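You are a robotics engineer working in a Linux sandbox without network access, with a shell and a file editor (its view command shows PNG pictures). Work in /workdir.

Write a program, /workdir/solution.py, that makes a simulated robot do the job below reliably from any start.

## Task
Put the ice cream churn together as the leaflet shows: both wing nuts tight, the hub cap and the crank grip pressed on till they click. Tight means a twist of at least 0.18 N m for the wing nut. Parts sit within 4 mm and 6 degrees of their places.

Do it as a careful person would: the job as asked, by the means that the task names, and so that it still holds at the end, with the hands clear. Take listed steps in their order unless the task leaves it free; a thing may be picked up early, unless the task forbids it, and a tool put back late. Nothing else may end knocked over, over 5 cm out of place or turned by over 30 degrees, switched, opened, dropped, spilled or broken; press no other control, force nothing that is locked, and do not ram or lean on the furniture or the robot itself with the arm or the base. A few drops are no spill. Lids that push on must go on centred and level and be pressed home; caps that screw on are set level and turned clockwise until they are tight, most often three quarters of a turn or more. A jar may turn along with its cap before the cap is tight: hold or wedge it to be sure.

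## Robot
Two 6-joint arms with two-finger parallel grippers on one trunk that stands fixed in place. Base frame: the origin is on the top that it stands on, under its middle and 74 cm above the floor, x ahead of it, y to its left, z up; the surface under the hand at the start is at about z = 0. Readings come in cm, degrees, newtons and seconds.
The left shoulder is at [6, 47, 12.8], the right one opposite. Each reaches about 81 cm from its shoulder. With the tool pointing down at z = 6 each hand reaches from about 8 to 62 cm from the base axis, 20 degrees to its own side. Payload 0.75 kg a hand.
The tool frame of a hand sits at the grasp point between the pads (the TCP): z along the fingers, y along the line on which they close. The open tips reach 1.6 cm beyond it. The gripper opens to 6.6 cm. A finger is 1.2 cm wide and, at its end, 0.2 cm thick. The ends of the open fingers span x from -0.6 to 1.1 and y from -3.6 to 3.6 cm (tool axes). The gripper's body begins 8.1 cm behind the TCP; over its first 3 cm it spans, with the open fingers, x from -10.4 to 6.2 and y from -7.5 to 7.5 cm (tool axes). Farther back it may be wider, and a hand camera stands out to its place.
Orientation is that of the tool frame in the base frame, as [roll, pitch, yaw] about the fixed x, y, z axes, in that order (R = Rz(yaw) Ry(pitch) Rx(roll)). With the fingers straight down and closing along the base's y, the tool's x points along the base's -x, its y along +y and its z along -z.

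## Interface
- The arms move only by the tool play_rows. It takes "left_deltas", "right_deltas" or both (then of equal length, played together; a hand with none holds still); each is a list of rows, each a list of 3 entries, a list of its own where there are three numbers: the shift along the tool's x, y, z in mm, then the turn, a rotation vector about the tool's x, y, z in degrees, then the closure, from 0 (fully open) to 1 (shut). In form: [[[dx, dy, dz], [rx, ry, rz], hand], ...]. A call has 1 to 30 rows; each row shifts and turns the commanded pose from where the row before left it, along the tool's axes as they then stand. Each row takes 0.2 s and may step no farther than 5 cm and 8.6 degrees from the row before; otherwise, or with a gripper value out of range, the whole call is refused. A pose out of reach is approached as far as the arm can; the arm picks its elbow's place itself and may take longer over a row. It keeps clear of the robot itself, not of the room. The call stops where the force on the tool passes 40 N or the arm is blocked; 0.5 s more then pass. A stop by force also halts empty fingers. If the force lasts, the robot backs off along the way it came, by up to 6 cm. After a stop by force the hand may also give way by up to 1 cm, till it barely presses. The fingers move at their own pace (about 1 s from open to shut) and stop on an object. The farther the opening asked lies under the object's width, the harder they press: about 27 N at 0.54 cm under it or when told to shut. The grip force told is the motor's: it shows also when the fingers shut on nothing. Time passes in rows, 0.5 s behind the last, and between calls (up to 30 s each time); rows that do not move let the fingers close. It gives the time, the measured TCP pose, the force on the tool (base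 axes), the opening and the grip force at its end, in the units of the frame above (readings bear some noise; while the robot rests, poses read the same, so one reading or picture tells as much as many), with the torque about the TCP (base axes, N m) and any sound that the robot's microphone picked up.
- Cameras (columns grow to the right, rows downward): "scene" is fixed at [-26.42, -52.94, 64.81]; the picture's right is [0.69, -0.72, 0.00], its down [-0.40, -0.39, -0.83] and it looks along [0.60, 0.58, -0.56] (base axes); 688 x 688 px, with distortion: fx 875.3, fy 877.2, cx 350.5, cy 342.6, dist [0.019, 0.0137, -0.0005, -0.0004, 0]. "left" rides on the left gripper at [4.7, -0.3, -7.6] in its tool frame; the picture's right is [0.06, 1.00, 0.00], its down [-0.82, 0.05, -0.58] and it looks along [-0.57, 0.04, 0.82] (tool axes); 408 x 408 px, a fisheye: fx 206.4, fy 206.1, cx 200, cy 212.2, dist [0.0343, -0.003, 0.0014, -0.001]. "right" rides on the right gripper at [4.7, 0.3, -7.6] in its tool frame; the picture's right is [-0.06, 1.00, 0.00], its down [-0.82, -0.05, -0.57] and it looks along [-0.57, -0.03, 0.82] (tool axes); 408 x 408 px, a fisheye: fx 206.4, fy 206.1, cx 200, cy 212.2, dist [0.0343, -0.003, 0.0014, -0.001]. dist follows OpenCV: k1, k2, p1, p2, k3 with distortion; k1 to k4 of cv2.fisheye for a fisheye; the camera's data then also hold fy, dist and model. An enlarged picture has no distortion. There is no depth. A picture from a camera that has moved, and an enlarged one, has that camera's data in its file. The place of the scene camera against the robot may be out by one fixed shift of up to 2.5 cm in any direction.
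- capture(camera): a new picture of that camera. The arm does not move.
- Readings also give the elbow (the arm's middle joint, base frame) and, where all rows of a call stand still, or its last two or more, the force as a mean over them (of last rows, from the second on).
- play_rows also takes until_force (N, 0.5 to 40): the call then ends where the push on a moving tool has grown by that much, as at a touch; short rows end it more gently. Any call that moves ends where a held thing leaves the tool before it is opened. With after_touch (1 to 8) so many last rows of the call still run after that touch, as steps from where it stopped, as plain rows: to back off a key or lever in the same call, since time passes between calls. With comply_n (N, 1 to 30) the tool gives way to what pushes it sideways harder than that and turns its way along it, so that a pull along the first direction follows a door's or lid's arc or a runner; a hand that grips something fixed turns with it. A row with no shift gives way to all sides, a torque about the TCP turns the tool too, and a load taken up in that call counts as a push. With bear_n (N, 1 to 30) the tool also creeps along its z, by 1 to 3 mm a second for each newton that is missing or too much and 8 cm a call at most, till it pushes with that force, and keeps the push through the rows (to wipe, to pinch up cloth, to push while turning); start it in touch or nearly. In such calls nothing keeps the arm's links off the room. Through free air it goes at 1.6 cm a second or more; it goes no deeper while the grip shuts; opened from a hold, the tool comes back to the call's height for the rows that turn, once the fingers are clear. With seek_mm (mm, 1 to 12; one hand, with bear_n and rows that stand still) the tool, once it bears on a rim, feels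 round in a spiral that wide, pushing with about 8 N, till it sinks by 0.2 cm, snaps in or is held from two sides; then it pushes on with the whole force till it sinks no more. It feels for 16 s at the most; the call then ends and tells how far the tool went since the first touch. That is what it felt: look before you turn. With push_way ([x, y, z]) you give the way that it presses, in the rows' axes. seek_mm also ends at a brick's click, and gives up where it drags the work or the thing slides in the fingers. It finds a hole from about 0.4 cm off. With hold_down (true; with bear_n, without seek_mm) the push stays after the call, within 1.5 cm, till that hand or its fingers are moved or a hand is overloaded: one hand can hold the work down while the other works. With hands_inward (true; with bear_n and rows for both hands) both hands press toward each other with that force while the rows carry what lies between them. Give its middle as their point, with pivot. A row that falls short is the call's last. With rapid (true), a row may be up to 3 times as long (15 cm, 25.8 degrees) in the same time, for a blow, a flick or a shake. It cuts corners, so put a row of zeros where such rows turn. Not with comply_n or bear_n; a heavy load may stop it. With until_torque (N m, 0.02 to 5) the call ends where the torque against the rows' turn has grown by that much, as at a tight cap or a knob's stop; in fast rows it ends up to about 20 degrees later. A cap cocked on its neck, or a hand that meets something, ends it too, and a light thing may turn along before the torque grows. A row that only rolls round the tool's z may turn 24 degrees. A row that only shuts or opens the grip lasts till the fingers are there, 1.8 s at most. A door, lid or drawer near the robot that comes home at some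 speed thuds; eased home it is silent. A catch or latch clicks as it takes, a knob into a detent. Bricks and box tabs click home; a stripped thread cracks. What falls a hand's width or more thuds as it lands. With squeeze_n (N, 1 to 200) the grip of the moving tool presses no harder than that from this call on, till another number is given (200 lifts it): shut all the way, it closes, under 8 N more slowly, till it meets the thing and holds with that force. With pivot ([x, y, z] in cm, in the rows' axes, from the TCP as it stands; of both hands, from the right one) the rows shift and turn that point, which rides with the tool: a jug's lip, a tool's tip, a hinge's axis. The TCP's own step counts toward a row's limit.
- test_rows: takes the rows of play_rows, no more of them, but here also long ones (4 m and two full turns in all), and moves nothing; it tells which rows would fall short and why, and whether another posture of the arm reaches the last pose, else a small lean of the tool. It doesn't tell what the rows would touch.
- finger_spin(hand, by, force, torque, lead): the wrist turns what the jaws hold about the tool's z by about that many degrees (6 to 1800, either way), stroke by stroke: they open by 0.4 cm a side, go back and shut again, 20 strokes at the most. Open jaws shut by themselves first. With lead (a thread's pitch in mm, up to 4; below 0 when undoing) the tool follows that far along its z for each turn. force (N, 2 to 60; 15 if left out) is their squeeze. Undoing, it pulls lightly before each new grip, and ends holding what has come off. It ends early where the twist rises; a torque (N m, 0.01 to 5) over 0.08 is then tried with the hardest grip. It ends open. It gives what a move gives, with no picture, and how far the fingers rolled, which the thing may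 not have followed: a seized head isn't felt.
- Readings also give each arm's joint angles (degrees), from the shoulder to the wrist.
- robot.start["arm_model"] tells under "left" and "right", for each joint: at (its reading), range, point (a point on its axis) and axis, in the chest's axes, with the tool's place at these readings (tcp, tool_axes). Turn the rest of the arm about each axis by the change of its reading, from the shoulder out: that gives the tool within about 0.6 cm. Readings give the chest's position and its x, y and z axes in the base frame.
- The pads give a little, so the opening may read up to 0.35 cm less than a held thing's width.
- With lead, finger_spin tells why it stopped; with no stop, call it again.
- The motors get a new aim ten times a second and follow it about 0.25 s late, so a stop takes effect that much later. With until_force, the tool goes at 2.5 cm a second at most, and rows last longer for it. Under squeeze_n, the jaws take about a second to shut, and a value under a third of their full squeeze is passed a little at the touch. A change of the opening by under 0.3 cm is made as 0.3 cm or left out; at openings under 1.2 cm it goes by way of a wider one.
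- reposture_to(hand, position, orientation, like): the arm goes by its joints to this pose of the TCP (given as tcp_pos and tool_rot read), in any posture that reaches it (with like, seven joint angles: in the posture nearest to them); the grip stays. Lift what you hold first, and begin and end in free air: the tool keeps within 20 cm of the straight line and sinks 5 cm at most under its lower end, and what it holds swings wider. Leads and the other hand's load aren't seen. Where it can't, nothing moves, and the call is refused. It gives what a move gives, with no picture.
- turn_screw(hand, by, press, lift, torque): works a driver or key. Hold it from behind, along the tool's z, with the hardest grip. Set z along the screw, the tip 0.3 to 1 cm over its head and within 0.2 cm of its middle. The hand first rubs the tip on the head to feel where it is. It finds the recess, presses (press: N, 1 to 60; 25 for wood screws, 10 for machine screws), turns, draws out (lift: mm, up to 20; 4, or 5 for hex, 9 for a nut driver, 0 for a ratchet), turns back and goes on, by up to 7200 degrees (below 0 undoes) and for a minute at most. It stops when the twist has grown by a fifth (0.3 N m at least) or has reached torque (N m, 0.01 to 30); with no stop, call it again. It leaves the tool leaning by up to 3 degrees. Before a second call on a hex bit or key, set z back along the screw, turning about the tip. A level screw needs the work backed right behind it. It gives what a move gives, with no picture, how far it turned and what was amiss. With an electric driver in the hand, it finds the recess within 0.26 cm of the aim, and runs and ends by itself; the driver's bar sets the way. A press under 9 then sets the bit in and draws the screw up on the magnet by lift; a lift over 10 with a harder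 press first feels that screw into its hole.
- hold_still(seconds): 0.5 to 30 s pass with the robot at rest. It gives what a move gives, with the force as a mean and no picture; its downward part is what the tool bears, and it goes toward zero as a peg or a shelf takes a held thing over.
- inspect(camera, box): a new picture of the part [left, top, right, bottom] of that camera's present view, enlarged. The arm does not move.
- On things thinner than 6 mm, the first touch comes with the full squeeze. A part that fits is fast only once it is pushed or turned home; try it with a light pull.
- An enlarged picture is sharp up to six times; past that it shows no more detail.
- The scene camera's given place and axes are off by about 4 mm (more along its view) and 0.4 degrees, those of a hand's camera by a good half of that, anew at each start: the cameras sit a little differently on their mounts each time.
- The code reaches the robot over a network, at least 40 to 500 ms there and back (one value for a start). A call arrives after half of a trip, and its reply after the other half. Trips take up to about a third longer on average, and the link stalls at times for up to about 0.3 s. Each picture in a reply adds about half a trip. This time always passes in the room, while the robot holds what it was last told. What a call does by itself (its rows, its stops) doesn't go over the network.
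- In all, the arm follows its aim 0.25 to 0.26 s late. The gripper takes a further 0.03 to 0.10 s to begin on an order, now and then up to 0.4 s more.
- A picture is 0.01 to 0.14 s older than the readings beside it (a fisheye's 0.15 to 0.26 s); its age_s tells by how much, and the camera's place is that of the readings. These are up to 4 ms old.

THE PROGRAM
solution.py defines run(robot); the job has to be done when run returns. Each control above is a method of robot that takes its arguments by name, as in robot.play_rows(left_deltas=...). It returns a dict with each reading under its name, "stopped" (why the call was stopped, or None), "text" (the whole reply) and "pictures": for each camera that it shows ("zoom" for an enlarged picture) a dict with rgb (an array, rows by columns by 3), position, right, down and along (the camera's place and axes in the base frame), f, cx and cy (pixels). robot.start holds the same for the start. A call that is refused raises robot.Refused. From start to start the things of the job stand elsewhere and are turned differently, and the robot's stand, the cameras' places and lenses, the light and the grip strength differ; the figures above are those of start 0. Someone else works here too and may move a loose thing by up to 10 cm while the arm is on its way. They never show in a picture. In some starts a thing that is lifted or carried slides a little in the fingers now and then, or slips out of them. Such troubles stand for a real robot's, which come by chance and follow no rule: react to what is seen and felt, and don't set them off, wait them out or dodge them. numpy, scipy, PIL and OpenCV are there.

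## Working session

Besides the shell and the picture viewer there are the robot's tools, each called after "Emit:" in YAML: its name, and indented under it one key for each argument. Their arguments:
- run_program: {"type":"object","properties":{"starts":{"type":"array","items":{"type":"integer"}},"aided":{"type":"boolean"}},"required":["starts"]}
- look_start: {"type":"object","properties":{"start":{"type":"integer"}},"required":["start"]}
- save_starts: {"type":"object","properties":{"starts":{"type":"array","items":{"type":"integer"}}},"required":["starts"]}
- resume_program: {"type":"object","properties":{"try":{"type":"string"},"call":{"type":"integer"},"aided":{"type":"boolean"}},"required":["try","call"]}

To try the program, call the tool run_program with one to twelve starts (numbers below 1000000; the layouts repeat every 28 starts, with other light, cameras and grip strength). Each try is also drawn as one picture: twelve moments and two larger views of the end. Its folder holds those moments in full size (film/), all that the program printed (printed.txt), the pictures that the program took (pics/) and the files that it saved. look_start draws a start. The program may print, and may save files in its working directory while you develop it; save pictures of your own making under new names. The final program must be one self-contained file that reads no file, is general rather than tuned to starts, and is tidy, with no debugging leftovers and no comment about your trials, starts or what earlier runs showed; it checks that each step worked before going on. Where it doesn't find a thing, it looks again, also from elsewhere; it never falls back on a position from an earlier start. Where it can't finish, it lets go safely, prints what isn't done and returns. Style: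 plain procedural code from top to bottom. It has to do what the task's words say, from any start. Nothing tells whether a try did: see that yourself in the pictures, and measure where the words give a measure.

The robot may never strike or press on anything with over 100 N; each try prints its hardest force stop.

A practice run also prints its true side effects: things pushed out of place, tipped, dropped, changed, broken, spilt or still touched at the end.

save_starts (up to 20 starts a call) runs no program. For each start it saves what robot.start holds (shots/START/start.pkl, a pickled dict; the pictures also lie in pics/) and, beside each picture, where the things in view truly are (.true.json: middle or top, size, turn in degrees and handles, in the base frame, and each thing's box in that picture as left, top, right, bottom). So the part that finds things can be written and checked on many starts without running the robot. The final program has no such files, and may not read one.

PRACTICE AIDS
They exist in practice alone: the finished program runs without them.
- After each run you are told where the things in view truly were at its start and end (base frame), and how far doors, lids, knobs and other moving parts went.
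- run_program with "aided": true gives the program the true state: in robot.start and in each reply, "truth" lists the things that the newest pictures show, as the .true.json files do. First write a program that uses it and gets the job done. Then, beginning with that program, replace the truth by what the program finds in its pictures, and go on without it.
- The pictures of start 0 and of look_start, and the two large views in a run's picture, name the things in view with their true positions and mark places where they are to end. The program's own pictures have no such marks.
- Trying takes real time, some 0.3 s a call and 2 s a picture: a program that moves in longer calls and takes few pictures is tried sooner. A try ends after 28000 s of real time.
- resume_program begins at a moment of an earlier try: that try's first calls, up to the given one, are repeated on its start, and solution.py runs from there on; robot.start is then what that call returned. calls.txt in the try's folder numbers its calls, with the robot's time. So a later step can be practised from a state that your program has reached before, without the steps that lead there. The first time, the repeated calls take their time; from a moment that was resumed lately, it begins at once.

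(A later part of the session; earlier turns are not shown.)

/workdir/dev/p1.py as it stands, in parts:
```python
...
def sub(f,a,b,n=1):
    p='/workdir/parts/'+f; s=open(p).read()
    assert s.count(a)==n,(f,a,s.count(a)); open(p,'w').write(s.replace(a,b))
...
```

```bash
cd /workdir; cat parts/i_job.py parts/g_search.py
```

```text
# ---------------------------------------------------------------- the job

ATTEMPTS = 8


def over_tub(T):
    return 'tub' in frames and norm((T - place_of('tub'))[:2, 3]) < 13


def draw_back(robot, hand):
    """Takes a hand that is down among things straight up, along its fingers first if it is empty."""
    load = held_by(hand)
    if not load and place_of(hand)[2, 3] < (26 if over_tub(place_of(hand)) else 16):
        set_opening(robot, hand, min(max(arms[hand]['opening'] + 1.0, 3.0), FULL_OPENING))
        retreat(robot, hand, -2.5 * place_of(hand)[:3, 2])
    lowest = height_of(carried(place_of(load), skin(load))) if load else place_of(hand)[2, 3] - 2
    rise = (22 if over_tub(place_of(hand)) else 6) - lowest
    if rise > 1:
        retreat(robot, hand, (0, 0, rise))


def empty_hands(robot):
    """After a setback: lifts the hands clear and sets down what they still hold."""
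    for hand in HANDS:
        name = held_by(hand)
        if name:
            send(robot, hand, [arms[hand]['command']])
            if arms[hand]['opening'] < 0.5:
                forget(name)
        draw_back(robot, hand)
        if held_by(hand):
            loosen(name, (0.3, 0.05, 0.3), (2, 8, 4), grip_point(name))
            look(robot, hand, [name], middle_of(name), 3.5)
            rests = RESTS[kind(name)] + [on_table(name, rx(DROP_LEAN) @ RESTS[kind(name)][0])] * (kind(name) in SQUAT)
            set_down(robot, hand, name, np.vstack([T @ equal_frames(name) for T in table_poses(name, rests)]))


def find_on_churn(robot, name):
    """Looks whether a part that was lost over the tub is on one of its seats, or still where it was."""
    watch_tub(robot)
    was = inv(place_of('tub')) @ last_places[name]
    seats = sorted(seats_for(name, SEATS[kind(name)][1]), key=lambda T: norm((T - was)[:3, 3]) + norm(turn_of(inv(T) @ was)) / 100)
    for T in (seats[0], was):
        point = apply(place_of('tub') @ T, (0, 0, 0)) * (1, 1, 0) + (0, 0, 23)
        hand, stance, roll = choose_stance(name, point, np.array([[-90], [0], [90]]), FULL_OPENING)
        park(robot, other_hand(hand))
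        set_opening(robot, hand, FULL_OPENING)
        travel(robot, hand, joints_for(hand, tip_at(point, stance, roll))[0])
        assume(name, 'tub', T, (0.15, 0.15, 0.4), 4)
        if shows(robot, hand, name):
            return seated(name) or attach(name, None)
        del frames[name]


def find_again(robot, name):
    """Looks for a lost part, beginning where it was last seen."""
    was = last_places.get(name, shift(MIDDLE))
    if over_tub(was) and was[2, 3] > 1.5:
        find_on_churn(robot, name)
    if name not in frames and not find(robot, [name], was[:3, 3]):
        raise Setback('the %s is nowhere to be seen' % name)


def bring(robot, name, jitter):
    """Brings a part to its seat, by way of the table if need be."""
    _, base, _, height, _, _ = SEATS[kind(name)]
    for _ in range(5):
        plan = plan_move(name, place_of('tub') @ seats_for(name, base), height + 2, jitter)
        hand, same, grasp, stops = plan or plan_pinch(name, jitter)
        say('plan', name, hand, 'tilt %.0f' % deg(np.arctan2(-grasp[2, 0], -grasp[2, 2])), None if stops is None else stops[0][:3, 3])
        take(robot, name, hand, same, grasp, anyhow=not plan)
        if stops is None:
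            return put_on(robot, hand, name)
        set_down(robot, hand, name, stops)
    raise Setback('the %s does not get any nearer to its place' % name)


def do_step(robot, name):
    """Fits one part and makes it fast. After a setback it clears up, looks again and tries anew."""
    pressed = False
    for attempt in range(ATTEMPTS):
        try:
            if attempt:
                empty_hands(robot)
            if name not in frames:
                find_again(robot, name)
            if name not in fitted():
                bring(robot, name, attempt / 2)
                checkpoint(name + ' on')
            if kind(name) == 'nut':
                screw_down(robot, name)
            if name in ('cap', 'grip') and not pressed:
                press_home(robot, name)
                pressed = True
            if name == 'grip':
                trim_crank(robot)
            checkpoint(name + ' done'); against_truth([name], 'tub')
            return True
        except (Setback, robot.Refused) as trouble:
            print('Setback with the %s: %s.' % (name, trouble))
    return False


def stand_clear(robot):
    for _ in range(3):
        try:
            empty_hands(robot)
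            for hand in HANDS:
                park(robot, hand)
            return
        except (Setback, robot.Refused) as trouble:
            print('Setback in standing clear: %s.' % trouble)


def run(robot):
    begin_belief(robot.start)
    begin_motion(robot)
    survey(robot)
    left = list(PARTS)
    while left and 'tub' in frames and do_step(robot, left[0]):
        left.pop(0)
    stand_clear(robot)
    print('Not done: %s.' % ', '.join(left) if left else 'The churn is together.')


# ---------------------------------------------------------------- finding things

CELL, MIDDLE = 0.4, np.array([25.0, 0, 0])
TABLE = np.stack(np.broadcast_arrays(np.arange(0, 80, CELL)[:, None], np.arange(-72, 72, CELL), 0.5), -1)
BALL = unit(np.vstack([level(circle(1, n=8), z) for z in (-0.9, 0, 0.9)])) * 1.05
LARGE = ('tub', 'block', 'bridge', 'can', 'dasher')
# Bounds on the brightness, redness and yellowness of the small parts, against the table's.
COLOURS = {'lid': ((-0.2, -0.26, -0.38), (1, -0.03, -0.03)), 'bush': ((-2, -0.25, 0.2), (1, 0.4, 2)),
           'nut': ((-1, -0.4, -0.7), (2, -0.04, -0.12)), 'crank': ((-2, 0.05, -0.45), (0.3, 2, 0.5)),
           'cap': ((-3, -0.3, -0.6), (-0.4, 0.03, -0.05)), 'grip': ((-0.6, -0.04, -0.06), (0.3, 0.22, 0.35))}
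# Places of the tool from which the hands' cameras between them see all of the table.
STATIONS = (('left', 25, 14), ('right', 26, -22), ('left', 42, 22), ('right', 42, -16), ('left', 30, 50), ('right', 40, -40),
            ('left', 46, 46), ('right', 18, -8), ('left', 18, 26), ('right', 50, -28), ('left', 40, 2), ('right', 32, 2))


def cells_behind(eye, points):
    """The rows and columns of the table's cells that lie behind points, as seen from the eye."""
    shadow = eye + (points - eye) * eye[2] / np.maximum(eye[2] - points[..., 2:], 1)
    return ((shadow - TABLE[0, 0])[..., :2] / CELL).round().astype(np.int32)


def table_in_sight(picture):
    """Which cells of the table lie open to the camera?"""
    camera = picture['camera']
    covers = [apply(T, np.vstack([level(slab(hx + 0.7, hy + 0.7, r + 0.7, x), z) for z in (z0, z1 + 0.4)]))
              for T, (x, hx, hy, r, z0, z1) in obstacles()]
    for hand in HANDS:
        T = place_of(hand)
        covers += [apply(T, np.vstack(finger_rings(arms[hand]['opening'], side, fat=0.25))) for side in (1, -1)]
        if camera != hand + ' camera':
            balls = np.vstack([carried(T, HAND_BALLS), arm_balls(hand, arms[hand]['joints'])])
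            covers += [ball[:3] + BALL * (ball[3] + 0.5) for ball in balls]
    hidden = np.zeros(TABLE.shape[:2], np.uint8)
    for points in covers:
        cv2.fillConvexPoly(hidden, cv2.convexHull(cells_behind(place_of(camera)[:3, 3], points)[:, ::-1].copy()), 1)
    return (hidden == 0) & in_view(picture, apply(inv(place_of(camera)), TABLE))


def on_cells(picture, layer):
    """A layer of the picture, laid out on the table's cells."""
    u = pixels(picture, apply(inv(place_of(picture['camera'])), TABLE)).astype(np.float32)
    return cv2.remap(layer, u, None, cv2.INTER_LINEAR)


def paper_map(picture):
    """The camera's place and, for each cell, whether it looks like paper (1) or like the table (-1)."""
    cells, yellow = table_in_sight(picture), on_cells(picture, np.log(smooth(picture)) @ TONES[:, 2])
    wood = np.median(yellow[cells & (TABLE[..., 0] < 45) & (np.abs(TABLE[..., 1]) < 45)])
    return place_of(picture['camera'])[:3, 3], np.pad(np.clip((wood - yellow - 0.15) / 0.1, -1, 1) * cells, 1)


def place_leaflet(maps):
    """Finds the foot of the leaflet, which faces the robot, in the paper maps of several pictures."""
    across, up = [a.ravel() for a in np.meshgrid(np.arange(-24.5, 25), np.arange(-3.5, 4))]
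    points = np.stack([across, np.where(up > 0, up * np.cos(rad(LEAFLET_SLOPE)), up), np.maximum(up, 0) * np.sin(rad(LEAFLET_SLOPE))], 1)
    inside = (np.abs(across) < 21) & (up > 0)
    places = np.stack(np.meshgrid(np.arange(38, 66, 0.7), np.arange(-35, 45, 1.0), 0), -1).reshape(-1, 3)
    best = -np.inf, None
    for yaw in np.arange(-102, -77, 2):
        votes = 0
        for eye, paper in maps:
            cells = np.clip(cells_behind(eye, places[:, None] + apply(rz(yaw), points)) + 1, 0, np.array(paper.shape) - 1)
            seen = paper[cells[..., 0], cells[..., 1]]
            votes = votes + np.where(inside, seen, -2 * np.maximum(seen, 0)).sum(1)
        best = max(best, (votes.max(), shift(places[votes.argmax()]) @ rz(yaw)), key=lambda pair: pair[0])
    assume('leaflet', None, best[1], 0, 0)


def spots(picture, apart):
    """Places on the open table, within reach, where edges of several directions meet; the plainest first."""
    cells = table_in_sight(picture) & (np.minimum(*[norm(TABLE - SHOULDER[hand]) for hand in HANDS]) < 70)
    maps = np.array([cv2.GaussianBlur(on_cells(picture, layer) * cells, (0, 0), 0.9 / CELL) for layer in edge_maps(picture, 1)])
    strength = np.sqrt(maps * np.roll(maps, 6, 0)).mean(0) * cells
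    found = []
    while strength.max() > 0.16:
        found.append(TABLE.reshape(-1, 3)[strength.argmax()])
        strength[norm(TABLE - found[-1]) < apart] = 0
    return found


def guesses(picture, name, centre, reach):
    """Tries a thing's outline, however it may rest, at all places within reach of a point. Gives matches and poses."""
    shape, view = MESHES[kind(name)], inv(place_of(picture['camera']))
    scale = picture['f'] / norm(apply(view, centre))
    shrink = int(np.clip(scale * shape['radius'] / 13, 1, 8))
    maps, step = edge_maps(picture, shrink), 1.7 * shrink / scale
    offsets = np.stack(np.meshgrid(*[np.arange(-reach, reach + step, step)] * 2, [0]), -1).reshape(-1, 3)
    found = []
    for rest in RESTS[kind(name)]:
        period = 360 if on_its_side(rest) else SYMMETRY[kind(name)]
        for yaw in np.arange(0, period, min(deg(2 * step / shape['radius']), 15)):
            T = shift(centre * (1, 1, 0)) @ rz(yaw) @ rest
            P, D = outline(picture, shape, view @ T, most=60)
            if len(P) < 6:
                continue
            bins = np.round(heading(edge_pixels(picture, view @ T, P, D)[1]) / 15).astype(int) % 12
            u = (pixels(picture, (apply(view @ T, P) + (offsets @ view[:3, :3].T)[:, None]).astype(np.float32)) + 0.5) / shrink
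            inside = ((u > 0) & (u < maps.shape[1])).all(-1)
            u = u.astype(int) * inside[..., None]
            match = np.where(inside, maps[bins, u[..., 1], u[..., 0]], 0.3).mean(1)
            found.append((match.max(), shift(offsets[match.argmax()]) @ T))
    return found


def colour_fits(picture, name, T):
    """Has the picture the part's colour at this pose?"""
    if kind(name) not in COLOURS:
        return True
    shape, T = MESHES[kind(name)], inv(place_of(picture['camera'])) @ T
    corners = pixels(picture, apply(T, shape['points'])).clip(-2000, 2000).round().astype(np.int32)
    mask = np.zeros(picture['rgb'].shape[:2], np.uint8)
    for face in shape['faces']:
        cv2.fillConvexPoly(mask, corners[face], 1)
    apart, tones = cv2.distanceTransform(1 - mask, cv2.DIST_L2, 3), np.log(smooth(picture)) @ TONES
    colour = np.median(tones[apart == 0], 0) - np.median(tones[(apart > 0) & (apart < 0.6 * np.sqrt(mask.sum()) + 2)], 0)
    return (colour > COLOURS[kind(name)][0]).all() and (colour < COLOURS[kind(name)][1]).all()


def refined(picture, name, T):
    """Fits a guess closely. Gives the share of its edges met, less something for what is hidden, and its pose."""
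    shape, view = MESHES[kind(name)], inv(place_of(picture['camera']))
    A = spread(view @ shift(apply(T, shape['middle'])), (0.3, 0.3, 0.7), (2, 2, 5))
    if on_its_side(T):
        A = np.linalg.cholesky(A @ A.T + np.outer(*[spread(view @ T, 0, 12)[:, 5]] * 2))
    blockers = blockers_in(picture['camera'], name)
    y, _, score = fine_fit(picture, shape, view @ T, A, blockers, np.zeros(6), 3)
    T = twist(A @ y) @ view @ T
    shown = len(outline(picture, shape, T, *blockers, most=400)[0]) / max(len(outline(picture, shape, T, most=400)[0]), 1)
    if not score or not in_view(picture, apply(T, shape['middle'])):
        return 0, inv(view) @ T
    return score * min(0.55 + 0.6 * shown, 1) - 0.08 * (lean(inv(view) @ T) > 110), inv(view) @ T


def best_guess(picture, name, centres, reach):
    """The best of a few unlike guesses, closely fitted."""
    tried = []
    for match, T in sorted((guess for centre in centres for guess in guesses(picture, name, centre, reach)), key=lambda guess: -guess[0]):
        if match > 0.45 and len(tried) < 5 and all(norm((T - U)[:3, 3]) > 2 or norm(turn_of(inv(T) @ U)) > 25 for U in tried):
            tried.append(T)
    fits = sorted((refined(picture, name, T) for T in tried), key=lambda fit: -fit[0])
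    return next((fit for fit in fits if fit[0] > MATCH and colour_fits(picture, name, fit[1])), (0, None))


def recognise(picture, names, centre):
    """Which of the named things lies near this point in an enlarged picture? It is then measured and believed."""
    if picture is None:
        return None
    names = {kind(name): name for name in reversed(names)}.values()
    score, T, name = max((best_guess(picture, name, [centre], 2.5) + (name,) for name in names), key=lambda fit: fit[0])
    say('  recognise', picture['camera'], centre, name, '%.2f' % score); debug_picture(picture, name, T)
    if score < (MATCH + 0.03 if name == 'grip' else MATCH + 0.09):
        return None
    saved = snapshot()
    assume_resting(name, settled(name, T), 3, 10)
    if (measure(picture, name) or 0) < MATCH:
        return go_back(saved)
    return name


def missing(names=('tub', 'block') + PARTS):
    return [name for name in names if name not in frames]


def find_large(robot, camera, picture, name):
    score, T = best_guess(picture, name, spots(picture, 10), 8)
    if score:
        middle = apply(T, MESHES[name]['middle'])
        recognise(shoot(robot, camera, middle, 1.25 * MESHES[name]['radius']), [name], middle)


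def search(robot, camera, near):
    """Looks for the missing things in a camera's view: the large by their outlines, the small spot by spot."""
    picture = shoot(robot, camera)
    study(picture, landmarks())
    for name in missing(LARGE):
        find_large(robot, camera, picture, name)
    for spot in sorted(spots(picture, 3.5), key=lambda spot: norm((spot - near)[:2]))[:18]:
        small = [name for name in missing() if name not in LARGE]
        if small and table_in_sight(picture)[tuple(cells_behind(spot, spot))]:
            recognise(shoot(robot, camera, spot, 5.5), small, spot)


def go_to_station(robot, hand, place, bearing):
    park(robot, other_hand(hand))
    set_opening(robot, hand, FULL_OPENING)
    travel(robot, hand, joints_for(hand, shift(*place[:2], 27) @ pointing(bearing, 0))[0])


def find(robot, names, near):
    """Looks for things with the scene camera and then, station by station, with the hands. Gives whether it found them."""
    for hand in HANDS:
        park(robot, hand)
    search(robot, 'scene', near)
    for hand, x, y in sorted(STATIONS, key=lambda station: norm(station[1:] - near[:2])):
        if missing(names):
            go_to_station(robot, hand, (x, y), heading((x, y, 0) - SHOULDER[hand]) / 2)
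            search(robot, hand, near)
    return not missing(names)


def gauge_arm(robot, hand):
    """Learns an arm's errors from two looks at the tub, before it comes close to anything."""
    way = (place_of('tub')[:3, 3] - SHOULDER[hand]) * (1, 1, 0)
    for swing in (0, 60):
        go_to_station(robot, hand, SHOULDER[hand] + unit(way) * min(norm(way) - 2 - swing / 15, 38), heading(way) - swing * np.sign(way[1]))
        study(shoot(robot, hand), ['tub'])
        study(shoot(robot, hand), landmarks())


def survey(robot):
    """Places the cameras, the tub and the leaflet, and then the parts."""
    first = {hand: dict(robot.start['pictures'][hand], camera=hand + ' camera') for hand in HANDS}
    find_large(robot, 'scene', dict(robot.start['pictures']['scene'], camera='scene'), 'tub')
    for hand in HANDS:
        study(first[hand], [hand + ' fingers', 'tub'])
    maps = [paper_map(first[hand]) for hand in HANDS if 'tub' in frames and doubt('tub', hand + ' camera') < 0.5]
    maps.append(paper_map(dict(robot.start['pictures']['scene'], camera='scene')))
    for hand in HANDS:
        park(robot, hand)
    place_leaflet(maps + [paper_map(shoot(robot, 'scene'))] * 2)
    if 'tub' in frames or find(robot, ['tub'], MIDDLE):
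        for hand in HANDS:
            gauge_arm(robot, hand)
        find(robot, PARTS, MIDDLE)
```

```bash
cd /workdir; cat parts/e_planning.py parts/f_motion.py
```

```text
# ---------------------------------------------------------------- keeping clear of things

chance = np.random.default_rng(0)


def box_gap(points, box):
    """How far points lie outside a rounded box."""
    x, hx, hy, r, z0, z1 = box
    dx, dy = np.abs(points[..., 0] - x) - hx + r, np.abs(points[..., 1]) - hy + r
    side = np.hypot(np.maximum(dx, 0), np.maximum(dy, 0)) + np.minimum(np.maximum(dx, dy), 0) - r
    end = np.maximum(z0 - points[..., 2], points[..., 2] - z1)
    return np.hypot(np.maximum(side, 0), np.maximum(end, 0)) + np.minimum(np.maximum(side, end), 0)


def skin(name):
    """Balls of no size all over a part's surface."""
    points = []
    for x, hx, hy, r, z0, z1 in BOXES[kind(name)]:
        ring = slab(hx, hy, r, x)
        ring = np.vstack([ring, ring[:1]])
        way = np.r_[0, np.cumsum(norm(np.diff(ring, axis=0)))]
        ring = np.stack([np.interp(np.arange(0, way[-1], 1.3), way, column) for column in ring.T], 1)
        points += [level(ring, z) for z in np.linspace(z0, z1, int((z1 - z0) / 2.5) + 2)]
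    return level(np.vstack(points), 0)


def obstacles(skip=()):
    """Every known obstacle but the table, as a pose and a box."""
    found = [(place_of(name), box) for name in THINGS if name in frames and name not in skip and name != 'leaflet'
             for box in BOXES[kind(name)]]
    found += [(np.eye(4), (0, 5.6, 5.6, 5.6, 0, 9)), (ry(-12.5), (0, 3.2, 3.2, 3.2, 0, 80))]
    for hand in HANDS:
        T = place_of(hand + ' stand') @ shift(SHOULDER[hand] * (1, 1, 0))
        found += [(T @ rz(yaw), (0, 10.2, 4.2, 0, -1, 0.9)) for yaw in (0, 45, 90, 135)]
        found += [(T, (0, 8.8, 8.8, 8.8, 0, 1.8)), (T, (0, 6.5, 6.5, 6.5, 0, 9))]
    if 'leaflet' in frames:
        T = place_of('leaflet')
        found += [(T @ rx(LEAFLET_SLOPE) @ shift(0, 15, 0), (0, 21.3, 15.5, 0, -15, 0.2)), (T @ shift(0, 40, 0), (0, 200, 20, 0, 0, 150))]
    return found


def clearance(balls, boxes):
    """The least gap between a set of balls (or each of a stack of sets) and the boxes."""
    sets = balls.reshape(-1, *balls.shape[-2:])
    middles = sets[..., :3].mean(1)
    radii = (norm(sets[..., :3] - middles[:, None]) + sets[..., 3]).max(1)
    gap = np.full(len(sets), 12.0)
    for T, box in boxes:
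        near = box_gap(apply(inv(T), middles), box) - radii < gap
        if near.any():
            gap[near] = np.minimum(gap[near], (box_gap(apply(inv(T), sets[near, :, :3]), box) - sets[near, :, 3]).min(1))
    return gap.reshape(balls.shape[:-2])


def height_of(balls):
    return (balls[..., 2] - balls[..., 3]).min(-1)


def joints_for(hand, T):
    """The joint readings at which the tool truly has this pose in the room."""
    q = inverse(hand, inv(place_of(hand + ' stand')) @ T @ inv(frames[hand]['pose']))
    typical = q if q.ndim == 1 else np.array([0, 10, 80, 0, 70, 0])
    return q - joint_error_map(hand, typical) @ arms[hand]['errors'], q


def tool_at(hand, q):
    """Where the tool truly is at these joint readings."""
    errors = joint_error_map(hand, q.reshape(-1, 6).mean(0)) @ arms[hand]['errors']
    return place_of(hand + ' stand') @ forward(hand, q + errors) @ frames[hand]['pose']


def reach_room(hand, T):
    read, true = joints_for(hand, T)
    return np.minimum(joint_room(read), joint_room(true) + 3)


def foot_gap(hand, q, balls):
    """How far balls on the hand stay from the zone round the arm's foot that the robot keeps it out of."""
    balls = carried(shift(-SHOULDER[hand] * (1, 1, 0)) @ forward(hand, q), balls)
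    return (box_gap(balls[..., :3], (-0.7, 11.5, 10.3, 9.0, -5, 9.5)) - balls[..., 3]).min(-1)


def other_hand(hand):
    return HANDS[1 - HANDS.index(hand)]


def held_by(hand):
    return next((name for name in PARTS if name in frames and frames[name]['parent'] == hand), None)


def route(hand, goal, margin=3.0):
    """Joint readings along a clear way to the goal, or None. Near its two ends it may pass things more closely."""
    start, load, other = arms[hand]['joints'], held_by(hand), other_hand(hand)
    bare = hand_balls(arms[hand]['opening'])
    balls = np.vstack([bare, carried(frames[load]['pose'], skin(load))]) if load else bare
    boxes = obstacles(skip=[load]) + [(T, box) for name, T in last_places.items() if name not in frames for box in BOXES[kind(name)]]
    others = np.vstack([arm_balls(other, arms[other]['joints']), carried(place_of(other), hand_balls(FULL_OPENING)[::5])])

    def gaps(q):
        tools = tool_at(hand, q)
        near, far = carried(tools, balls), arm_balls(hand, q)[:, 3:]
        body = np.concatenate([carried(tools, HAND_BALLS), far], 1)
        apart = (norm(body[:, :, None, :3] - others[:, :3]) - body[:, :, None, 3] - others[:, 3]).min((1, 2))
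        gap = np.min([clearance(np.concatenate([near, far], 1), boxes), height_of(near) / 3, apart - 1, foot_gap(hand, q, bare) + 1], 0)
        return gap, tools[:, :3, 3]

    end_gaps, ends = gaps(np.array([start, goal]))
    lifts = sorted(((a, b) for a in np.linspace(0, 1, 6) for b in np.linspace(0, 1, 6)), key=lambda ab: sum(ab) + max(ab))
    for attempt in range(120):
        vias = [q + part * (np.array([q[0], -15, 65, 0, 105, q[5]]) - q) for q, part in zip((start, goal), lifts[attempt % 36])]
        vias = np.clip(vias + chance.normal(0, 10, (2, 6)) * (attempt >= 36), JOINT_LOW, JOINT_HIGH) if attempt else vias
        corners = [start, *vias, goal]
        way = np.vstack([np.linspace(a, b, int(np.abs((b - a) * (1, 1, 0.8, 0.5, 0.4, 0.3)).max() / 2.5) + 2)[1:]
                         for a, b in zip(corners, corners[1:])])
        gap, places = gaps(way)
        needed = np.minimum(margin, (end_gaps - 0.25 + 0.2 * np.maximum(norm(places[:, None] - ends) - 1, 0)).min(1))
        if (gap >= needed).all():
            return corners
    return None


# ---------------------------------------------------------------- choosing grasps

# For each kind: the width gripped, the height of the pads on it, how far down the fingers it lies,
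# and the bearings of the grasps in its frame.
HOLDS = {'can': (5.89, 10.3, 0.4, (0,)), 'dasher': (1.0, 14.0, 0.7, range(0, 90, 15)), 'lid': (2.4, 1.85, 1.1, (0,)),
         'bridge': (3.37, 0.85, 1.1, (0,)), 'bush': (2.68, 1.7, 1.2, (0,)), 'nut': (3.56, 1.4, 1.2, (90,)),
         'crank': (2.37, 0.9, 1.1, (-30, -15, 0, 15, 30, 150, 165, 180, 195, 210)),
         'cap': (1.88, 1.0, 1.1, (0,)), 'grip': (2.6, 2.9, 0.9, (0,))}
PAD_X = 0.35
TILTS = np.array([side + tilt for side in (0, 90, 180, -90) for tilt in (-38, -30, -20, -10, 0, 10, 20, 28, 36, 45)])
BACK_OFF, LIFT, RELAY_COST = 5.0, 4.0, 3.0
# Squat parts right themselves when they are let go at a slant.
SQUAT, DROP_LEAN = ('nut', 'bush', 'cap'), 25


def grasps(name):
    """Tool poses in the part's frame."""
    _, height, depth, bearings = HOLDS[kind(name)]
    bearings, tilts = [a.ravel() for a in np.meshgrid(bearings, TILTS)]
    tools = shift(0, 0, height) @ pointing(bearings, tilts) @ shift(-PAD_X, 0, -depth)
    return tools[clearance(carried(tools, HAND_BALLS), [(np.eye(4), box) for box in BOXES[kind(name)]]) > 0.5]


def equal_frames(name):
    return rz(np.arange(0, 360, SYMMETRY[kind(name)]))


def levelled(name):
    """The frame in which a part is gripped: its pose, but if it lies on its side, rolled back until its x axis is level.
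    A nut keeps some of its roll, so that the fingers meet its wings squarely enough."""
    T, share = place_of(name), 0.4 if kind(name) == 'nut' else 1
    return T @ rz(share * wrap(heading(T[2]) + 90, SYMMETRY[kind(name)])) if on_its_side(T) else T


def wing_down(name):
    """Is it a nut with a wing's tip flat on the table? Only upright fingers that touch the table get hold of that."""
    return kind(name) == 'nut' and apply(place_of(name), [(1.78, 0, 1.4), (-1.78, 0, 1.4)])[:, 2].min() < 0.55


def opening_for(name, slack):
    return min(HOLDS[kind(name)][0] + slack, FULL_OPENING)


def awkwardness(hand, ways, opening, boxes):
    """The cost of each of a stack of short ways of the tool. It is infinite where the arm can't go them."""
    room, q = reach_room(hand, ways).min(1), joints_for(hand, ways)[0]
    body = np.concatenate([carried(ways, HAND_BALLS), arm_balls(hand, q)[..., 3:, :]], -2)
    fingers = finger_points(opening)[::3]
    gap = np.min([clearance(carried(ways, fingers), boxes), clearance(body, boxes), height_of(body),
                  foot_gap(hand, q, np.vstack([fingers, HAND_BALLS]))], (0, 2))
    steady = np.abs(np.diff(q, axis=1)).max((1, 2)) < 70
    cost = 3 * np.exp(-np.abs(room) / 7) + 4 * np.exp(-np.abs(gap) / 0.8) + np.abs(q[:, 0, 5]) / 300 + np.abs(q[:, 0, 3]) / 150
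    return np.where((room > 0) & (gap > 0.1) & steady, cost, np.inf)


def pose_costs(hand, tools, rise, opening, boxes):
    """The cost of each tool pose for gripping, with the ways back along the fingers and straight up."""
    costs = np.full(tools.shape[:-2], np.inf)
    fit = (np.abs(tools[..., 2, 1]) < 0.22) & (lean(tools) > 122)
    fit[fit] = reach_room(hand, tools[fit]) > 0
    if fit.any():
        tools = tools[fit]
        ways = np.stack([tools, tools @ shift(0, 0, -BACK_OFF / 2), tools @ shift(0, 0, -BACK_OFF),
                         *[shift(0, 0, z) @ tools for z in (rise / 2, rise)]], 1)
        tilt, roll = deg(np.arcsin(-tools[:, 2, :2])).T
        costs[fit] = awkwardness(hand, ways, opening, boxes) + ((tilt - 15) / 50) ** 2 + (roll / 6) ** 2
    return costs


def settled(name, T):
    """The pose in which a part comes to rest when it is let go on the table."""
    up = T[2, :3]
    tilt = min(RESTING_TILTS[kind(name)], key=lambda tilt: abs(tilt - lean(T)))
    return on_table(name, T @ turn(unit(np.cross((0, 0, 1), up)) * (lean(T) - tilt)))


def table_poses(name, rests, count=10):
    """Poses in which to set a part down, at places well apart with room round them."""
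    boxes, places = obstacles([name]), np.array([(x, y, 0.0) for x in np.arange(8, 50, 2) for y in np.arange(-28, 50, 2)])
    merit = np.minimum(clearance(level(places + (0, 0, 1), 0)[:, None], boxes), 11) - np.abs(places[:, 1]) / 12
    poses = []
    for _ in range(count):
        place = places[merit.argmax()]
        merit[norm(places - place) < 8] = -np.inf
        poses += [shift(place) @ rz(yaw) @ rest for rest in rests
                  for yaw in np.arange(0, SYMMETRY[kind(name)] if lean(rest) < 1 else 360, 45)]
    return [T for T in poses if clearance(carried(T, skin(name)), boxes) > 2.5]


def plan_move(name, seats, rise, jitter):
    """The first leg of the best way to a seat, by way of the table where the part has to be turned up or handed over.
    Gives the hand, the part's frame, the grasp, and the poses on the table to choose from (None for the seat);
    or None if there is no way. Jitter in the costs leads to another choice than the last."""
    tools, same, boxes = grasps(name), equal_frames(name), obstacles([name])

    def costs_at(T):
        return np.array([pose_costs(hand, (T @ same)[:, None] @ tools, LIFT, opening_for(name, 1.3), boxes) for hand in HANDS])

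    def slant_costs(T):
        return ((180 - lean((T @ same)[:, None] @ tools)) / 10) ** 2

    here = costs_at(levelled(name)) + wing_down(name) * slant_costs(place_of(name))
    here += jitter * chance.random((2, 1, len(tools)))
    onward = np.array([pose_costs(hand, seats[:, None] @ tools, rise, opening_for(name, 1.0), boxes).min(0) for hand in HANDS])
    via, stops, puts, takes = np.full(onward.shape, -1), [], [], []
    upright, *others = RESTS[kind(name)]
    leaning = [on_table(name, rx(DROP_LEAN) @ upright)] if kind(name) in SQUAT and lean(place_of(name)) > 45 else []
    for relays, rests in enumerate(([upright], leaning + others[:1]), 1):
        if (here.min(1) + onward).min() < 3 + relays * (RELAY_COST + 1.5):
            break
        stops += table_poses(name, rests)
        for T in stops[len(puts):]:
            costs = costs_at(T)
            puts.append(costs.min(1))
            if 1 < lean(T) < 45:
                costs = costs_at(settled(name, T))
            elif on_its_side(T) and kind(name) == 'nut':
                costs = costs + slant_costs(T) + 3
            takes.append(costs.min(1) + lean(T) / 45)
        for _ in range(2 if stops else 0):
            total = np.array(puts) + (np.array(takes) + onward).min((1, 2))[:, None, None] + RELAY_COST
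            via = np.where(total.min(0) < onward, total.argmin(0), via)
            onward = np.minimum(total.min(0), onward)
    total = here.min(1) + onward
    h, g = np.unravel_index(total.argmin(), total.shape)
    if not np.isfinite(total[h, g]):
        return None
    return HANDS[h], same[here[h, :, g].argmin()], tools[g], None if via[h, g] < 0 else stops[via[h, g]] @ same


def plan_pinch(name, jitter):
    """A move into the open for a small part that lies where no proper grasp fits: it is pinched whichever way it can be."""
    bearings, tilts = [a.ravel() for a in np.meshgrid(np.arange(0, 360, 15), np.arange(-45, 46, 9))]
    tools = shift(middle_of(name)) @ pointing(bearings, tilts) @ shift(-PAD_X, 0, -1.1)
    costs = np.array([pose_costs(hand, tools, LIFT, opening_for(name, 1.3), obstacles([name])) for hand in HANDS])
    h, g = np.unravel_index((costs + jitter * chance.random(costs.shape)).argmin(), costs.shape)
    if kind(name) not in SQUAT or not np.isfinite(costs[h, g]):
        raise Setback('no grasp leads the %s to its place' % name)
    attitudes = [on_table(name, rz(yaw) @ pose(place_of(name))) for yaw in (0, 15, 30)]
    return HANDS[h], np.eye(4), inv(levelled(name)) @ tools[g], np.array(table_poses(name, attitudes))


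# ---------------------------------------------------------------- moving the arms

# A joint comes to rest below its command by its sag, and short of it by its friction.
SAG = np.array([0, 1.3, 0.55, 0.2, 0.3, 0])
FRICTION, FRICTION_UNDER_LOAD = np.array([0.12, 0.22, 0.36, 0.1, 0.16, 0.12]), np.array([0, 0.65, 0, 0, 0, 0])
STIFFNESS = rad(np.array([43, 265, 227, 10.4, 37.1, 10.4])) * 100


class Setback(Exception):
    """A step went wrong and has to be tried again."""


def note(reply):
    for hand in HANDS:
        arms[hand]['joints'] = inverse(hand, read_pose(reply, hand))
        arms[hand]['opening'] = reply[hand + '_gripper_width']
    return reply


def command_for(hand, q, step, force=(0, 0, 0)):
    """The pose to ask for so that the joints, having come by this step, rest at q and push with this force."""
    load = weight_share(hand, q)
    twists = deg(joint_twists(hand, q))
    torque = (twists[:3].T + np.cross(twists[3:].T, forward(hand, q)[:3, 3])) @ np.asarray(force)
    way = np.clip(step / (0.06, 0.06, 0.08, 0.15, 0.15, 0.2), -1, 1)
    up, down = arms[hand]['lag']
    friction = FRICTION + FRICTION_UNDER_LOAD * np.abs(load) + (up - down) / 2
    return forward(hand, q - SAG * load + (up + down) / 2 + friction * way + torque / STIFFNESS)


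def play(robot, hand, rows, **options):
    """Plays rows. A stop that was not asked for is a setback."""
    reply = note(robot.play_rows(**{hand + '_deltas': rows}, **options))
    arms[hand]['clicked'] |= any(sound in reply['text'] for sound in ('click', 'snap'))
    if reply['stopped']:
        arms[hand]['command'] = read_pose(reply, hand)
        if 'until_torque' not in options:
            raise Setback(reply['stopped'])
    return reply


def send(robot, hand, commands):
    """Plays rows through the commanded poses. Gives the last reply."""
    arm, rows = arms[hand], []
    for T in commands:
        D = inv(arm['command']) @ T
        count = int(max(norm(D[:3, 3]) / 4.5, norm(turn_of(D)) / 8)) + 1
        for step in between(arm['command'], T, np.arange(1, count + 1) / count):
            D, arm['command'] = inv(arm['command']) @ step, step
            rows.append([(D[:3, 3] * 10).tolist(), turn_of(D).tolist(), arm['closure']])
    for first in range(0, len(rows), 30):
        reply = play(robot, hand, rows[first:first + 30])
    return reply


def follow(robot, hand, way, force=(0, 0, 0)):
    """Takes the joints through a list of readings, and lets them come to rest."""
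    steps = np.diff([arms[hand]['joints'], *way], axis=0)
    commands = [command_for(hand, q, step, force) for q, step in zip(way, steps)]
    return send(robot, hand, commands + commands[-1:] * 2)


def go_straight(robot, hand, T, stride=1.5, force=(0, 0, 0)):
    """Moves the tool in a straight line to a pose in the room, by about a stride in each row."""
    start = place_of(hand)
    count = int(max(norm((T - start)[:3, 3]), norm(turn_of(inv(start) @ T)) / 3) / stride) + 1
    way = [joints_for(hand, step)[0] for step in between(start, T, np.arange(1, count + 1) / count)]
    if min(joint_room(q) for q in way) < -4:
        raise Setback('the %s arm does not reach there' % hand)
    return follow(robot, hand, way, force)


def retreat(robot, hand, step):
    """Moves the tool by a step in the room, or by as much of it as the arm can."""
    way = shift(np.linspace(0, 1, 13)[1:, None] * step) @ place_of(hand)
    count = np.argmin(np.r_[reach_room(hand, way) > -2, False])
    if count and joint_room(arms[hand]['joints']) > -4:
        go_straight(robot, hand, way[count - 1], 1.0)


def miss(hand, T, points=((PAD_X, 0, 1),)):
    """By how much the worst of some points that ride on the tool misses where it would be with the tool at T."""
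    return max(apply(place_of(hand), points) - apply(T, points), key=lambda gap: norm(gap[:2]))


def learn_lag(hand, goal, step):
    """Learns from where a move through free air ended how far each joint lags its command."""
    arm = arms[hand]
    if np.abs(goal - arm['joints']).max() > 1.2:
        arm['command'] = command_for(hand, arm['joints'], step)
    else:
        shares = np.where([step > 0, step < 0], 0.6, 0.15) * (np.abs(step) > 0.04)
        arm['lag'] = np.clip(arm['lag'] + shares * (goal - arm['joints']), -0.8, 0.8)


def step_to(robot, hand, T, stride=1.5):
    goal = joints_for(hand, T)[0]
    step = goal - arms[hand]['joints']
    go_straight(robot, hand, T, stride)
    learn_lag(hand, goal, step)


def settle(robot, hand, T, within=0.1, points=((PAD_X, 0, 1),), tries=6):
    """Brings the tool to T in free air, correcting for the joints' friction until it is there."""
    for _ in range(tries):
        if norm(miss(hand, T, points) * (1, 1, 0.6)) < within and norm(turn_of(inv(place_of(hand)) @ T)) < 1:
            return
        step_to(robot, hand, T)


def travel(robot, hand, goal, margin=3.0):
    """Takes the arm round the obstacles to these joint readings."""
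    corners = route(hand, goal, margin) or route(hand, goal, margin / 2)
    if corners is None:
        raise Setback('no clear way for the %s arm' % hand)
    way = []
    for a, b in zip(corners, corners[1:]):
        fine = forward(hand, np.linspace(a, b, 9))
        turning = sum(norm(turn_of(inv(A) @ B)) for A, B in zip(fine, fine[1:]))
        count = int(max(norm(np.diff(fine[:, :3, 3], axis=0)).sum() / 3.3, turning / 6.5)) + 1
        way += list(np.linspace(a, b, count + 1)[1:])
    arms[hand]['lag'] = arms[hand]['lag'] / 2
    follow(robot, hand, way)
    learn_lag(hand, goal, way[-1] - way[-2])


def roll_by(robot, hand, angle, pace, **options):
    """Turns the last joint alone."""
    count = int(abs(angle) / pace) + 1
    arms[hand]['command'] = arms[hand]['command'] @ rz(angle)
    rows = [[[0, 0, 0], [0, 0, float(angle / count * (k < count))], arms[hand]['closure']] for k in range(min(count + 2, 30))]
    return play(robot, hand, rows, **options)


def set_opening(robot, hand, opening):
    arms[hand]['closure'] = float(np.clip(1 - opening / FULL_OPENING, 0, 1))
    return send(robot, hand, [arms[hand]['command']])


def park(robot, hand):
    """Swings the arm out to its side, clear of the work and of the scene camera's view."""
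    goal = np.array([83 if hand == 'left' else -83, -15, 100, 0, 88, 0])
    if np.abs(arms[hand]['joints'] - goal).max() > 10:
        travel(robot, hand, goal, margin=4.0)


def begin_motion(robot):
    for hand in HANDS:
        arms[hand].update(lag=np.zeros((2, 6)), closure=0.0, clicked=False)
        arms[hand]['command'] = command_for(hand, arms[hand]['joints'], np.zeros(6))


# ---------------------------------------------------------------- looking

def shoot(robot, camera, middle=None, radius=None):
    """A picture from a hand or from the scene camera: the whole view, or the part round a point of the room."""
    frame = 'scene' if camera == 'scene' else camera + ' camera'
    lens = frames['scene']['lens'] if camera == 'scene' else arms[camera]['lens']
    if middle is None:
        picture = robot.capture(camera=camera)['pictures'][camera]
    else:
        X, size = apply(inv(place_of(frame)), middle), len(lens['rgb'])
        if not in_view(lens, X):
            return None
        half = np.clip(lens['f'] * radius / norm(X), size / 12, size / 2)
        u = np.clip(pixels(lens, X), half, size - half)
        picture = robot.inspect(camera=camera, box=[int(round(v)) for v in (*(u - half), *(u + half))])['pictures']['zoom']
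    if camera == 'scene':
        return dict(picture, camera=frame)
    return dict(picture, camera=frame, joints=inverse(camera, given_pose(picture) @ inv(arms[camera]['given_mount'])))


def grip_point(name):
    """The point between the pads, with the tool's axes, in the frame of a held part."""
    return inv(frames[name]['pose']) @ shift(PAD_X, 0, 1)


def study(picture, names):
    """Measures the named things in a picture, those whose place is best known first. Where one does not match,
    it may have slid in the fingers, or the hand may be farther off than expected."""
    if picture is None:
        return {}
    camera, scores = picture['camera'], {}
    for hand in HANDS:
        take_joints(hand, picture['joints'] if camera == hand + ' camera' and 'joints' in picture else arms[hand]['joints'])
    names = [name for name in names if name in frames]
    for name in sorted(names, key=lambda name: doubt(name, camera) / shape_of(name)['radius']):
        scores[name] = measure(picture, name)
        if scores[name] is None or scores[name] >= MATCH or camera == 'scene':
            continue
        if frames[name]['parent'] in HANDS:
            scores[name] = measure(picture, name, MATCH + 0.05, (name, (0.4, 0.1, 0.4), (3, 10, 6), grip_point(name)))
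        elif name == 'tub':
            scores[name] = measure(picture, name, MATCH + 0.08, (frames[camera]['parent'], 0.6, 1.5, shift(0, 0, -8)))
    return scores


def look(robot, hand, names, middle, radius, scene=True):
    """Measures things with a hand's camera and the scene camera. Gives how well each matched, for the hand if it saw it."""
    if held_by(hand):
        loosen(held_by(hand), (0.08, 0.015, 0.08), (0.5, 1.5, 1), grip_point(held_by(hand)))
    pictures = [shoot(robot, hand), shoot(robot, hand, middle, radius), shoot(robot, 'scene', middle, radius + 2) if scene else None]
    scores = [study(picture, names) for picture in pictures]
    return {name: max(score.get(name) or 0 for score in scores[:2]) or scores[2].get(name) or 0 for name in names}
```

```bash
cd /workdir; cat dev/xl.py; cat dev/xr.py; cat dev/p1.py; cat build.py; cat dev/hooks.py; grep -n "cycle" runs/035_start12/log.txt
```

```text
def askew(name):
    T=frames[name]['pose']; return deg(np.arccos(abs(T[1,0]))), apply(T,(0,0,1.4))
def main(robot):
    begin_belief(robot.start); begin_motion(robot); survey(robot); rng=np.random.default_rng(0)
    for k in range(CFG.get('n',8)):
        name='first nut'; roll=0
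        try:
            if name not in frames: find_again(robot,name)
            plan=plan_move(name,place_of('tub')@seats_for(name,'tub'),2.2,0)
            hand,same,g,stops=plan or plan_pinch(name,0); tl=deg(np.arctan2(-g[2,0],-g[2,2]))
            roll=deg(np.arcsin(place_of(name)[2,0])); ln=lean(place_of(name))
            take(robot,name,hand,same,g,not plan); a=askew(name)
            print('cycle',k,hand,'tilt %.0f roll %.0f lean %.0f'%(tl,roll,ln),'askew %.0f'%a[0],a[1],'open %.2f'%arms[hand]['opening'],None if stops is None else round(lean(stops[0])))
            if stops is None:
                P=np.array([on_table(name,rz(30*k)@T@S) for T in table_poses(name,[RESTS['nut'][1],on_table(name,rx(60)@RESTS['nut'][0])][1*(ln<45):][:1],6) for S in equal_frames(name)]); P[:,:3,3]=np.repeat([T[:3,3] for T in table_poses(name,[RESTS['nut'][1],on_table(name,rx(60)@RESTS['nut'][0])][1*(ln<45):][:1],6)],2,0)
                stops=P[rng.permutation(len(P))[:30]]
            set_down(robot,hand,name,stops)
        except Setback as e:
            print('cycle',k,'setback',e,'roll %.0f'%roll); empty_hands(robot)
_survey=survey
def survey(robot):
    _survey(robot); say('missing',missing()); against_truth(THINGS); checkpoint('survey')
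def main(robot):
    if not CFG.get('resume'): return real_run(robot)
    for name in PARTS[PARTS.index(CFG['part']):]:
        if not do_step(robot,name): break
    stand_clear(robot)
import re
def sub(f,a,b,n=1):
    p='/workdir/parts/'+f; s=open(p).read()
    assert s.count(a)==n,(f,a,s.count(a)); open(p,'w').write(s.replace(a,b))
def func(f,name,new):
    p='/workdir/parts/'+f; s=open(p).read()
    m=re.search(r'^def '+name+r'\(.*?(?=\n\n\n|\Z)',s,re.S|re.M); assert m,name
    open(p,'w').write(s[:m.start()]+new.strip('\n')+('\n' if m.end()==len(s) else '')+s[m.end():])
import sys,glob,json
src=''.join(open(f).read() for f in sorted(glob.glob('/workdir/parts/*.py')))
mode=sys.argv[1] if len(sys.argv)>1 else 'final'
if mode!='final':
    cfg={}
    for a in sys.argv[2:]:
        k,v=a.split('=',1)
        try: cfg[k]=json.loads(v)
        except Exception: cfg[k]=v
    json.dump(cfg,open('/workdir/dev/cfg.json','w'))
    src+=open('/workdir/dev/hooks.py').read()+open('/workdir/dev/common.py').read()+open(f'/workdir/dev/{mode}.py').read()
open('/workdir/solution.py','w').write(src)
compile(src,'solution.py','exec'); print('built',mode,src.count('\n'),'lines')


# ================================================================ DEV HOOKS
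import sys, os, json, pickle, time, traceback, glob
np.set_printoptions(precision=2, suppress=True, linewidth=200)
DEV = dict(calls=0, truth={}, n=0, t0=time.time(), sheet=[], time=0)
FULL = {'churn tub': 'tub', 'freezer can': 'can', 'dasher': 'dasher', 'can lid': 'lid', 'churn bridge': 'bridge', 'brass bush': 'bush', 'churn crank': 'crank', 'wing nut': 'nut', 'hub cap': 'cap', 'crank grip': 'grip', 'dasher block': 'block', 'ice cream churn leaflet': 'leaflet'}
CENTRE = {'tub': (0, 0, 8.8), 'can': (0, 0, 5.8), 'dasher': (0, 0, 9), 'lid': (0, 0, 1.15), 'bridge': (0, 0, .57), 'bush': (0, 0, 1.05), 'crank': (2.35, 0, 1.4), 'nut': (0, 0, 1.0), 'cap': (0, 0, .85), 'grip': (0, 0, 2.05), 'block': (0, 0, 1.2), 'leaflet': (0, 9.65, 13.3)}
def truth_poses(t):
    k = FULL[t['name']]
    Rs = [rz(t['yaw'])] if t['tilt'] < 20 else [rz(t['yaw'] + a) @ rx(t['tilt']) for a in (0, 90, 180, 270)]
    if k == 'crank': Rs.append(rz(t['yaw'] + 180))
    return [shift(t['centre']) @ R @ shift(-np.array(CENTRE[k])) for R in Rs]
def draw(pic, names, size=None):
    im = np.clip(255 * (pic['rgb'] / 255.) ** 0.7, 0, 255).astype(np.uint8)
    C = inv(place_of(pic['camera']))
    for k, name in enumerate(names):
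        if name not in frames: continue
        T = C @ place_of(name)
        P = outline(pic, shape_of(name), T, *blockers_in(pic['camera'], name), most=600)[0]
        for x, y in np.round(pixels(pic, apply(T, P))).astype(int):
            im[y, x] = [(0, 255, 0), (0, 255, 255), (255, 255, 0), (255, 0, 255)][k % 4]
    return im
def save(name, im): cv2.imwrite(name, im[..., ::-1], [cv2.IMWRITE_JPEG_QUALITY, 93])
def say(*a): print('[%d]' % DEV['calls'], *a)
class Spy:
    def __init__(s, r): s._r = r; s.start = r.start; s.Refused = r.Refused
    def __getattr__(s, n):
        f = getattr(s._r, n)
        def g(**k):
            DEV['calls'] += 1
            r = f(**k)
            DEV['time'] = r.get('time_s', DEV['time'])
            if r.get('truth'): DEV['truth'] = r['truth']
            odd = [l for l in r['text'].split('\n') if not l.startswith(('left_', 'right_', 'time_s', 'chest', 'left joints', 'right joints')) and l.strip()] if n not in ('capture', 'inspect') else []
            if odd or r.get('stopped'): say(n, 'stopped:', r.get('stopped'), odd, {k: v for k, v in r.items() if 'sound' in k})
            DEV['last'] = r
            return r
        return g
_study = study
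def study(picture, names):
    if picture is None: return {}
    before = {n: place_of(n) for n in names if n in frames}
    out = _study(picture, names)
    if CFG.get('sheets', True):
        DEV['n'] += 1; os.makedirs('looks', exist_ok=True)
        save('looks/%03d.jpg' % DEV['n'], draw(picture, [n for n in names if out.get(n) is not None]))
    say('  pic', DEV['n'], picture['camera'], 'f%d' % picture['f'], ' '.join('%s %.2f' % (n, s) for n, s in out.items() if s is not None))
    return out
def debug_picture(pic, name, T):
    im = np.clip(255 * (pic['rgb'] / 255.) ** 0.7, 0, 255).astype(np.uint8)
    if T is not None:
        V = inv(place_of(pic['camera'])) @ T
        for x, y in np.round(pixels(pic, apply(V, outline(pic, shape_of(name), V, most=600)[0]))).astype(int): im[y, x] = (0, 255, 0)
    DEV['n'] += 1; os.makedirs('looks', exist_ok=True); save('looks/%03d.jpg' % DEV['n'], im); say('  pic', DEV['n'])
def against_truth(names, ref=None):
    def err(n):
        c = apply(place_of(n), CENTRE[kind(n)])
        ts = [t for t in DEV['truth'] if FULL.get(t['name']) == kind(n)]
        if not ts: return None
        t = min(ts, key=lambda t: norm(c - t['centre']))
        return c - t['centre'], t
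    e0 = err(ref) if ref else None
    for n in names:
        e = err(n) if n in frames else None
        if e: say('   truth', n, e[1]['centre'], 'yaw', e[1]['yaw'], 'tilt', e[1]['tilt'], '| belief-truth', e[0] - (e0[0] if e0 else 0), 'yaw %.0f tilt %.1f' % (heading(place_of(n)[:3, 0]), lean(place_of(n))))
def checkpoint(label):
    pickle.dump(dict(root=root, frames=frames, arms=arms, calls=DEV['calls'], n=DEV['n']), open('ck_%s.pkl' % label.replace(' ', '_'), 'wb'))
    say('== checkpoint', label, 'sim %.0f s, real %.0f s' % (DEV['time'], time.time() - DEV['t0']))
def restore(path):
    d = pickle.load(open(path, 'rb')); root[:] = d['root']; frames.clear(); frames.update(d['frames']); arms.update(d['arms']); DEV['calls'] = d['calls']; [arms[h].setdefault('clicked', False) for h in HANDS]
CFG = json.load(open('/workdir/dev/cfg.json'))
78:cycle 0 right tilt 52 roll -0 lean 90 askew 1 [0.32 0.   1.26] open 3.49 None
96:cycle 1 right tilt 80 roll 17 lean 90 askew 5 [0.4  0.01 1.56] open 3.46 25
113:cycle 2 right tilt 10 roll -0 lean 0 askew 1 [0.35 0.   1.16] open 3.49 None
114:cycle 2 setback the first nut cannot be set down as it is held roll -0
137:    print('cycle',k,'setback',e,'roll %.0f'%roll); empty_hands(robot)
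```

```bash
cd /workdir; cat > /tmp/p.py <<'E'
import sys; sys.path.insert(0,'/workdir/dev')
from p1 import *
sub('i_job.py',"    for _ in range(5):\n        plan = plan_move","    for _ in range(6):\n        plan = plan_move")
E
python /tmp/p.py; python build.py xr
```

```text
built xr 2114 lines
```

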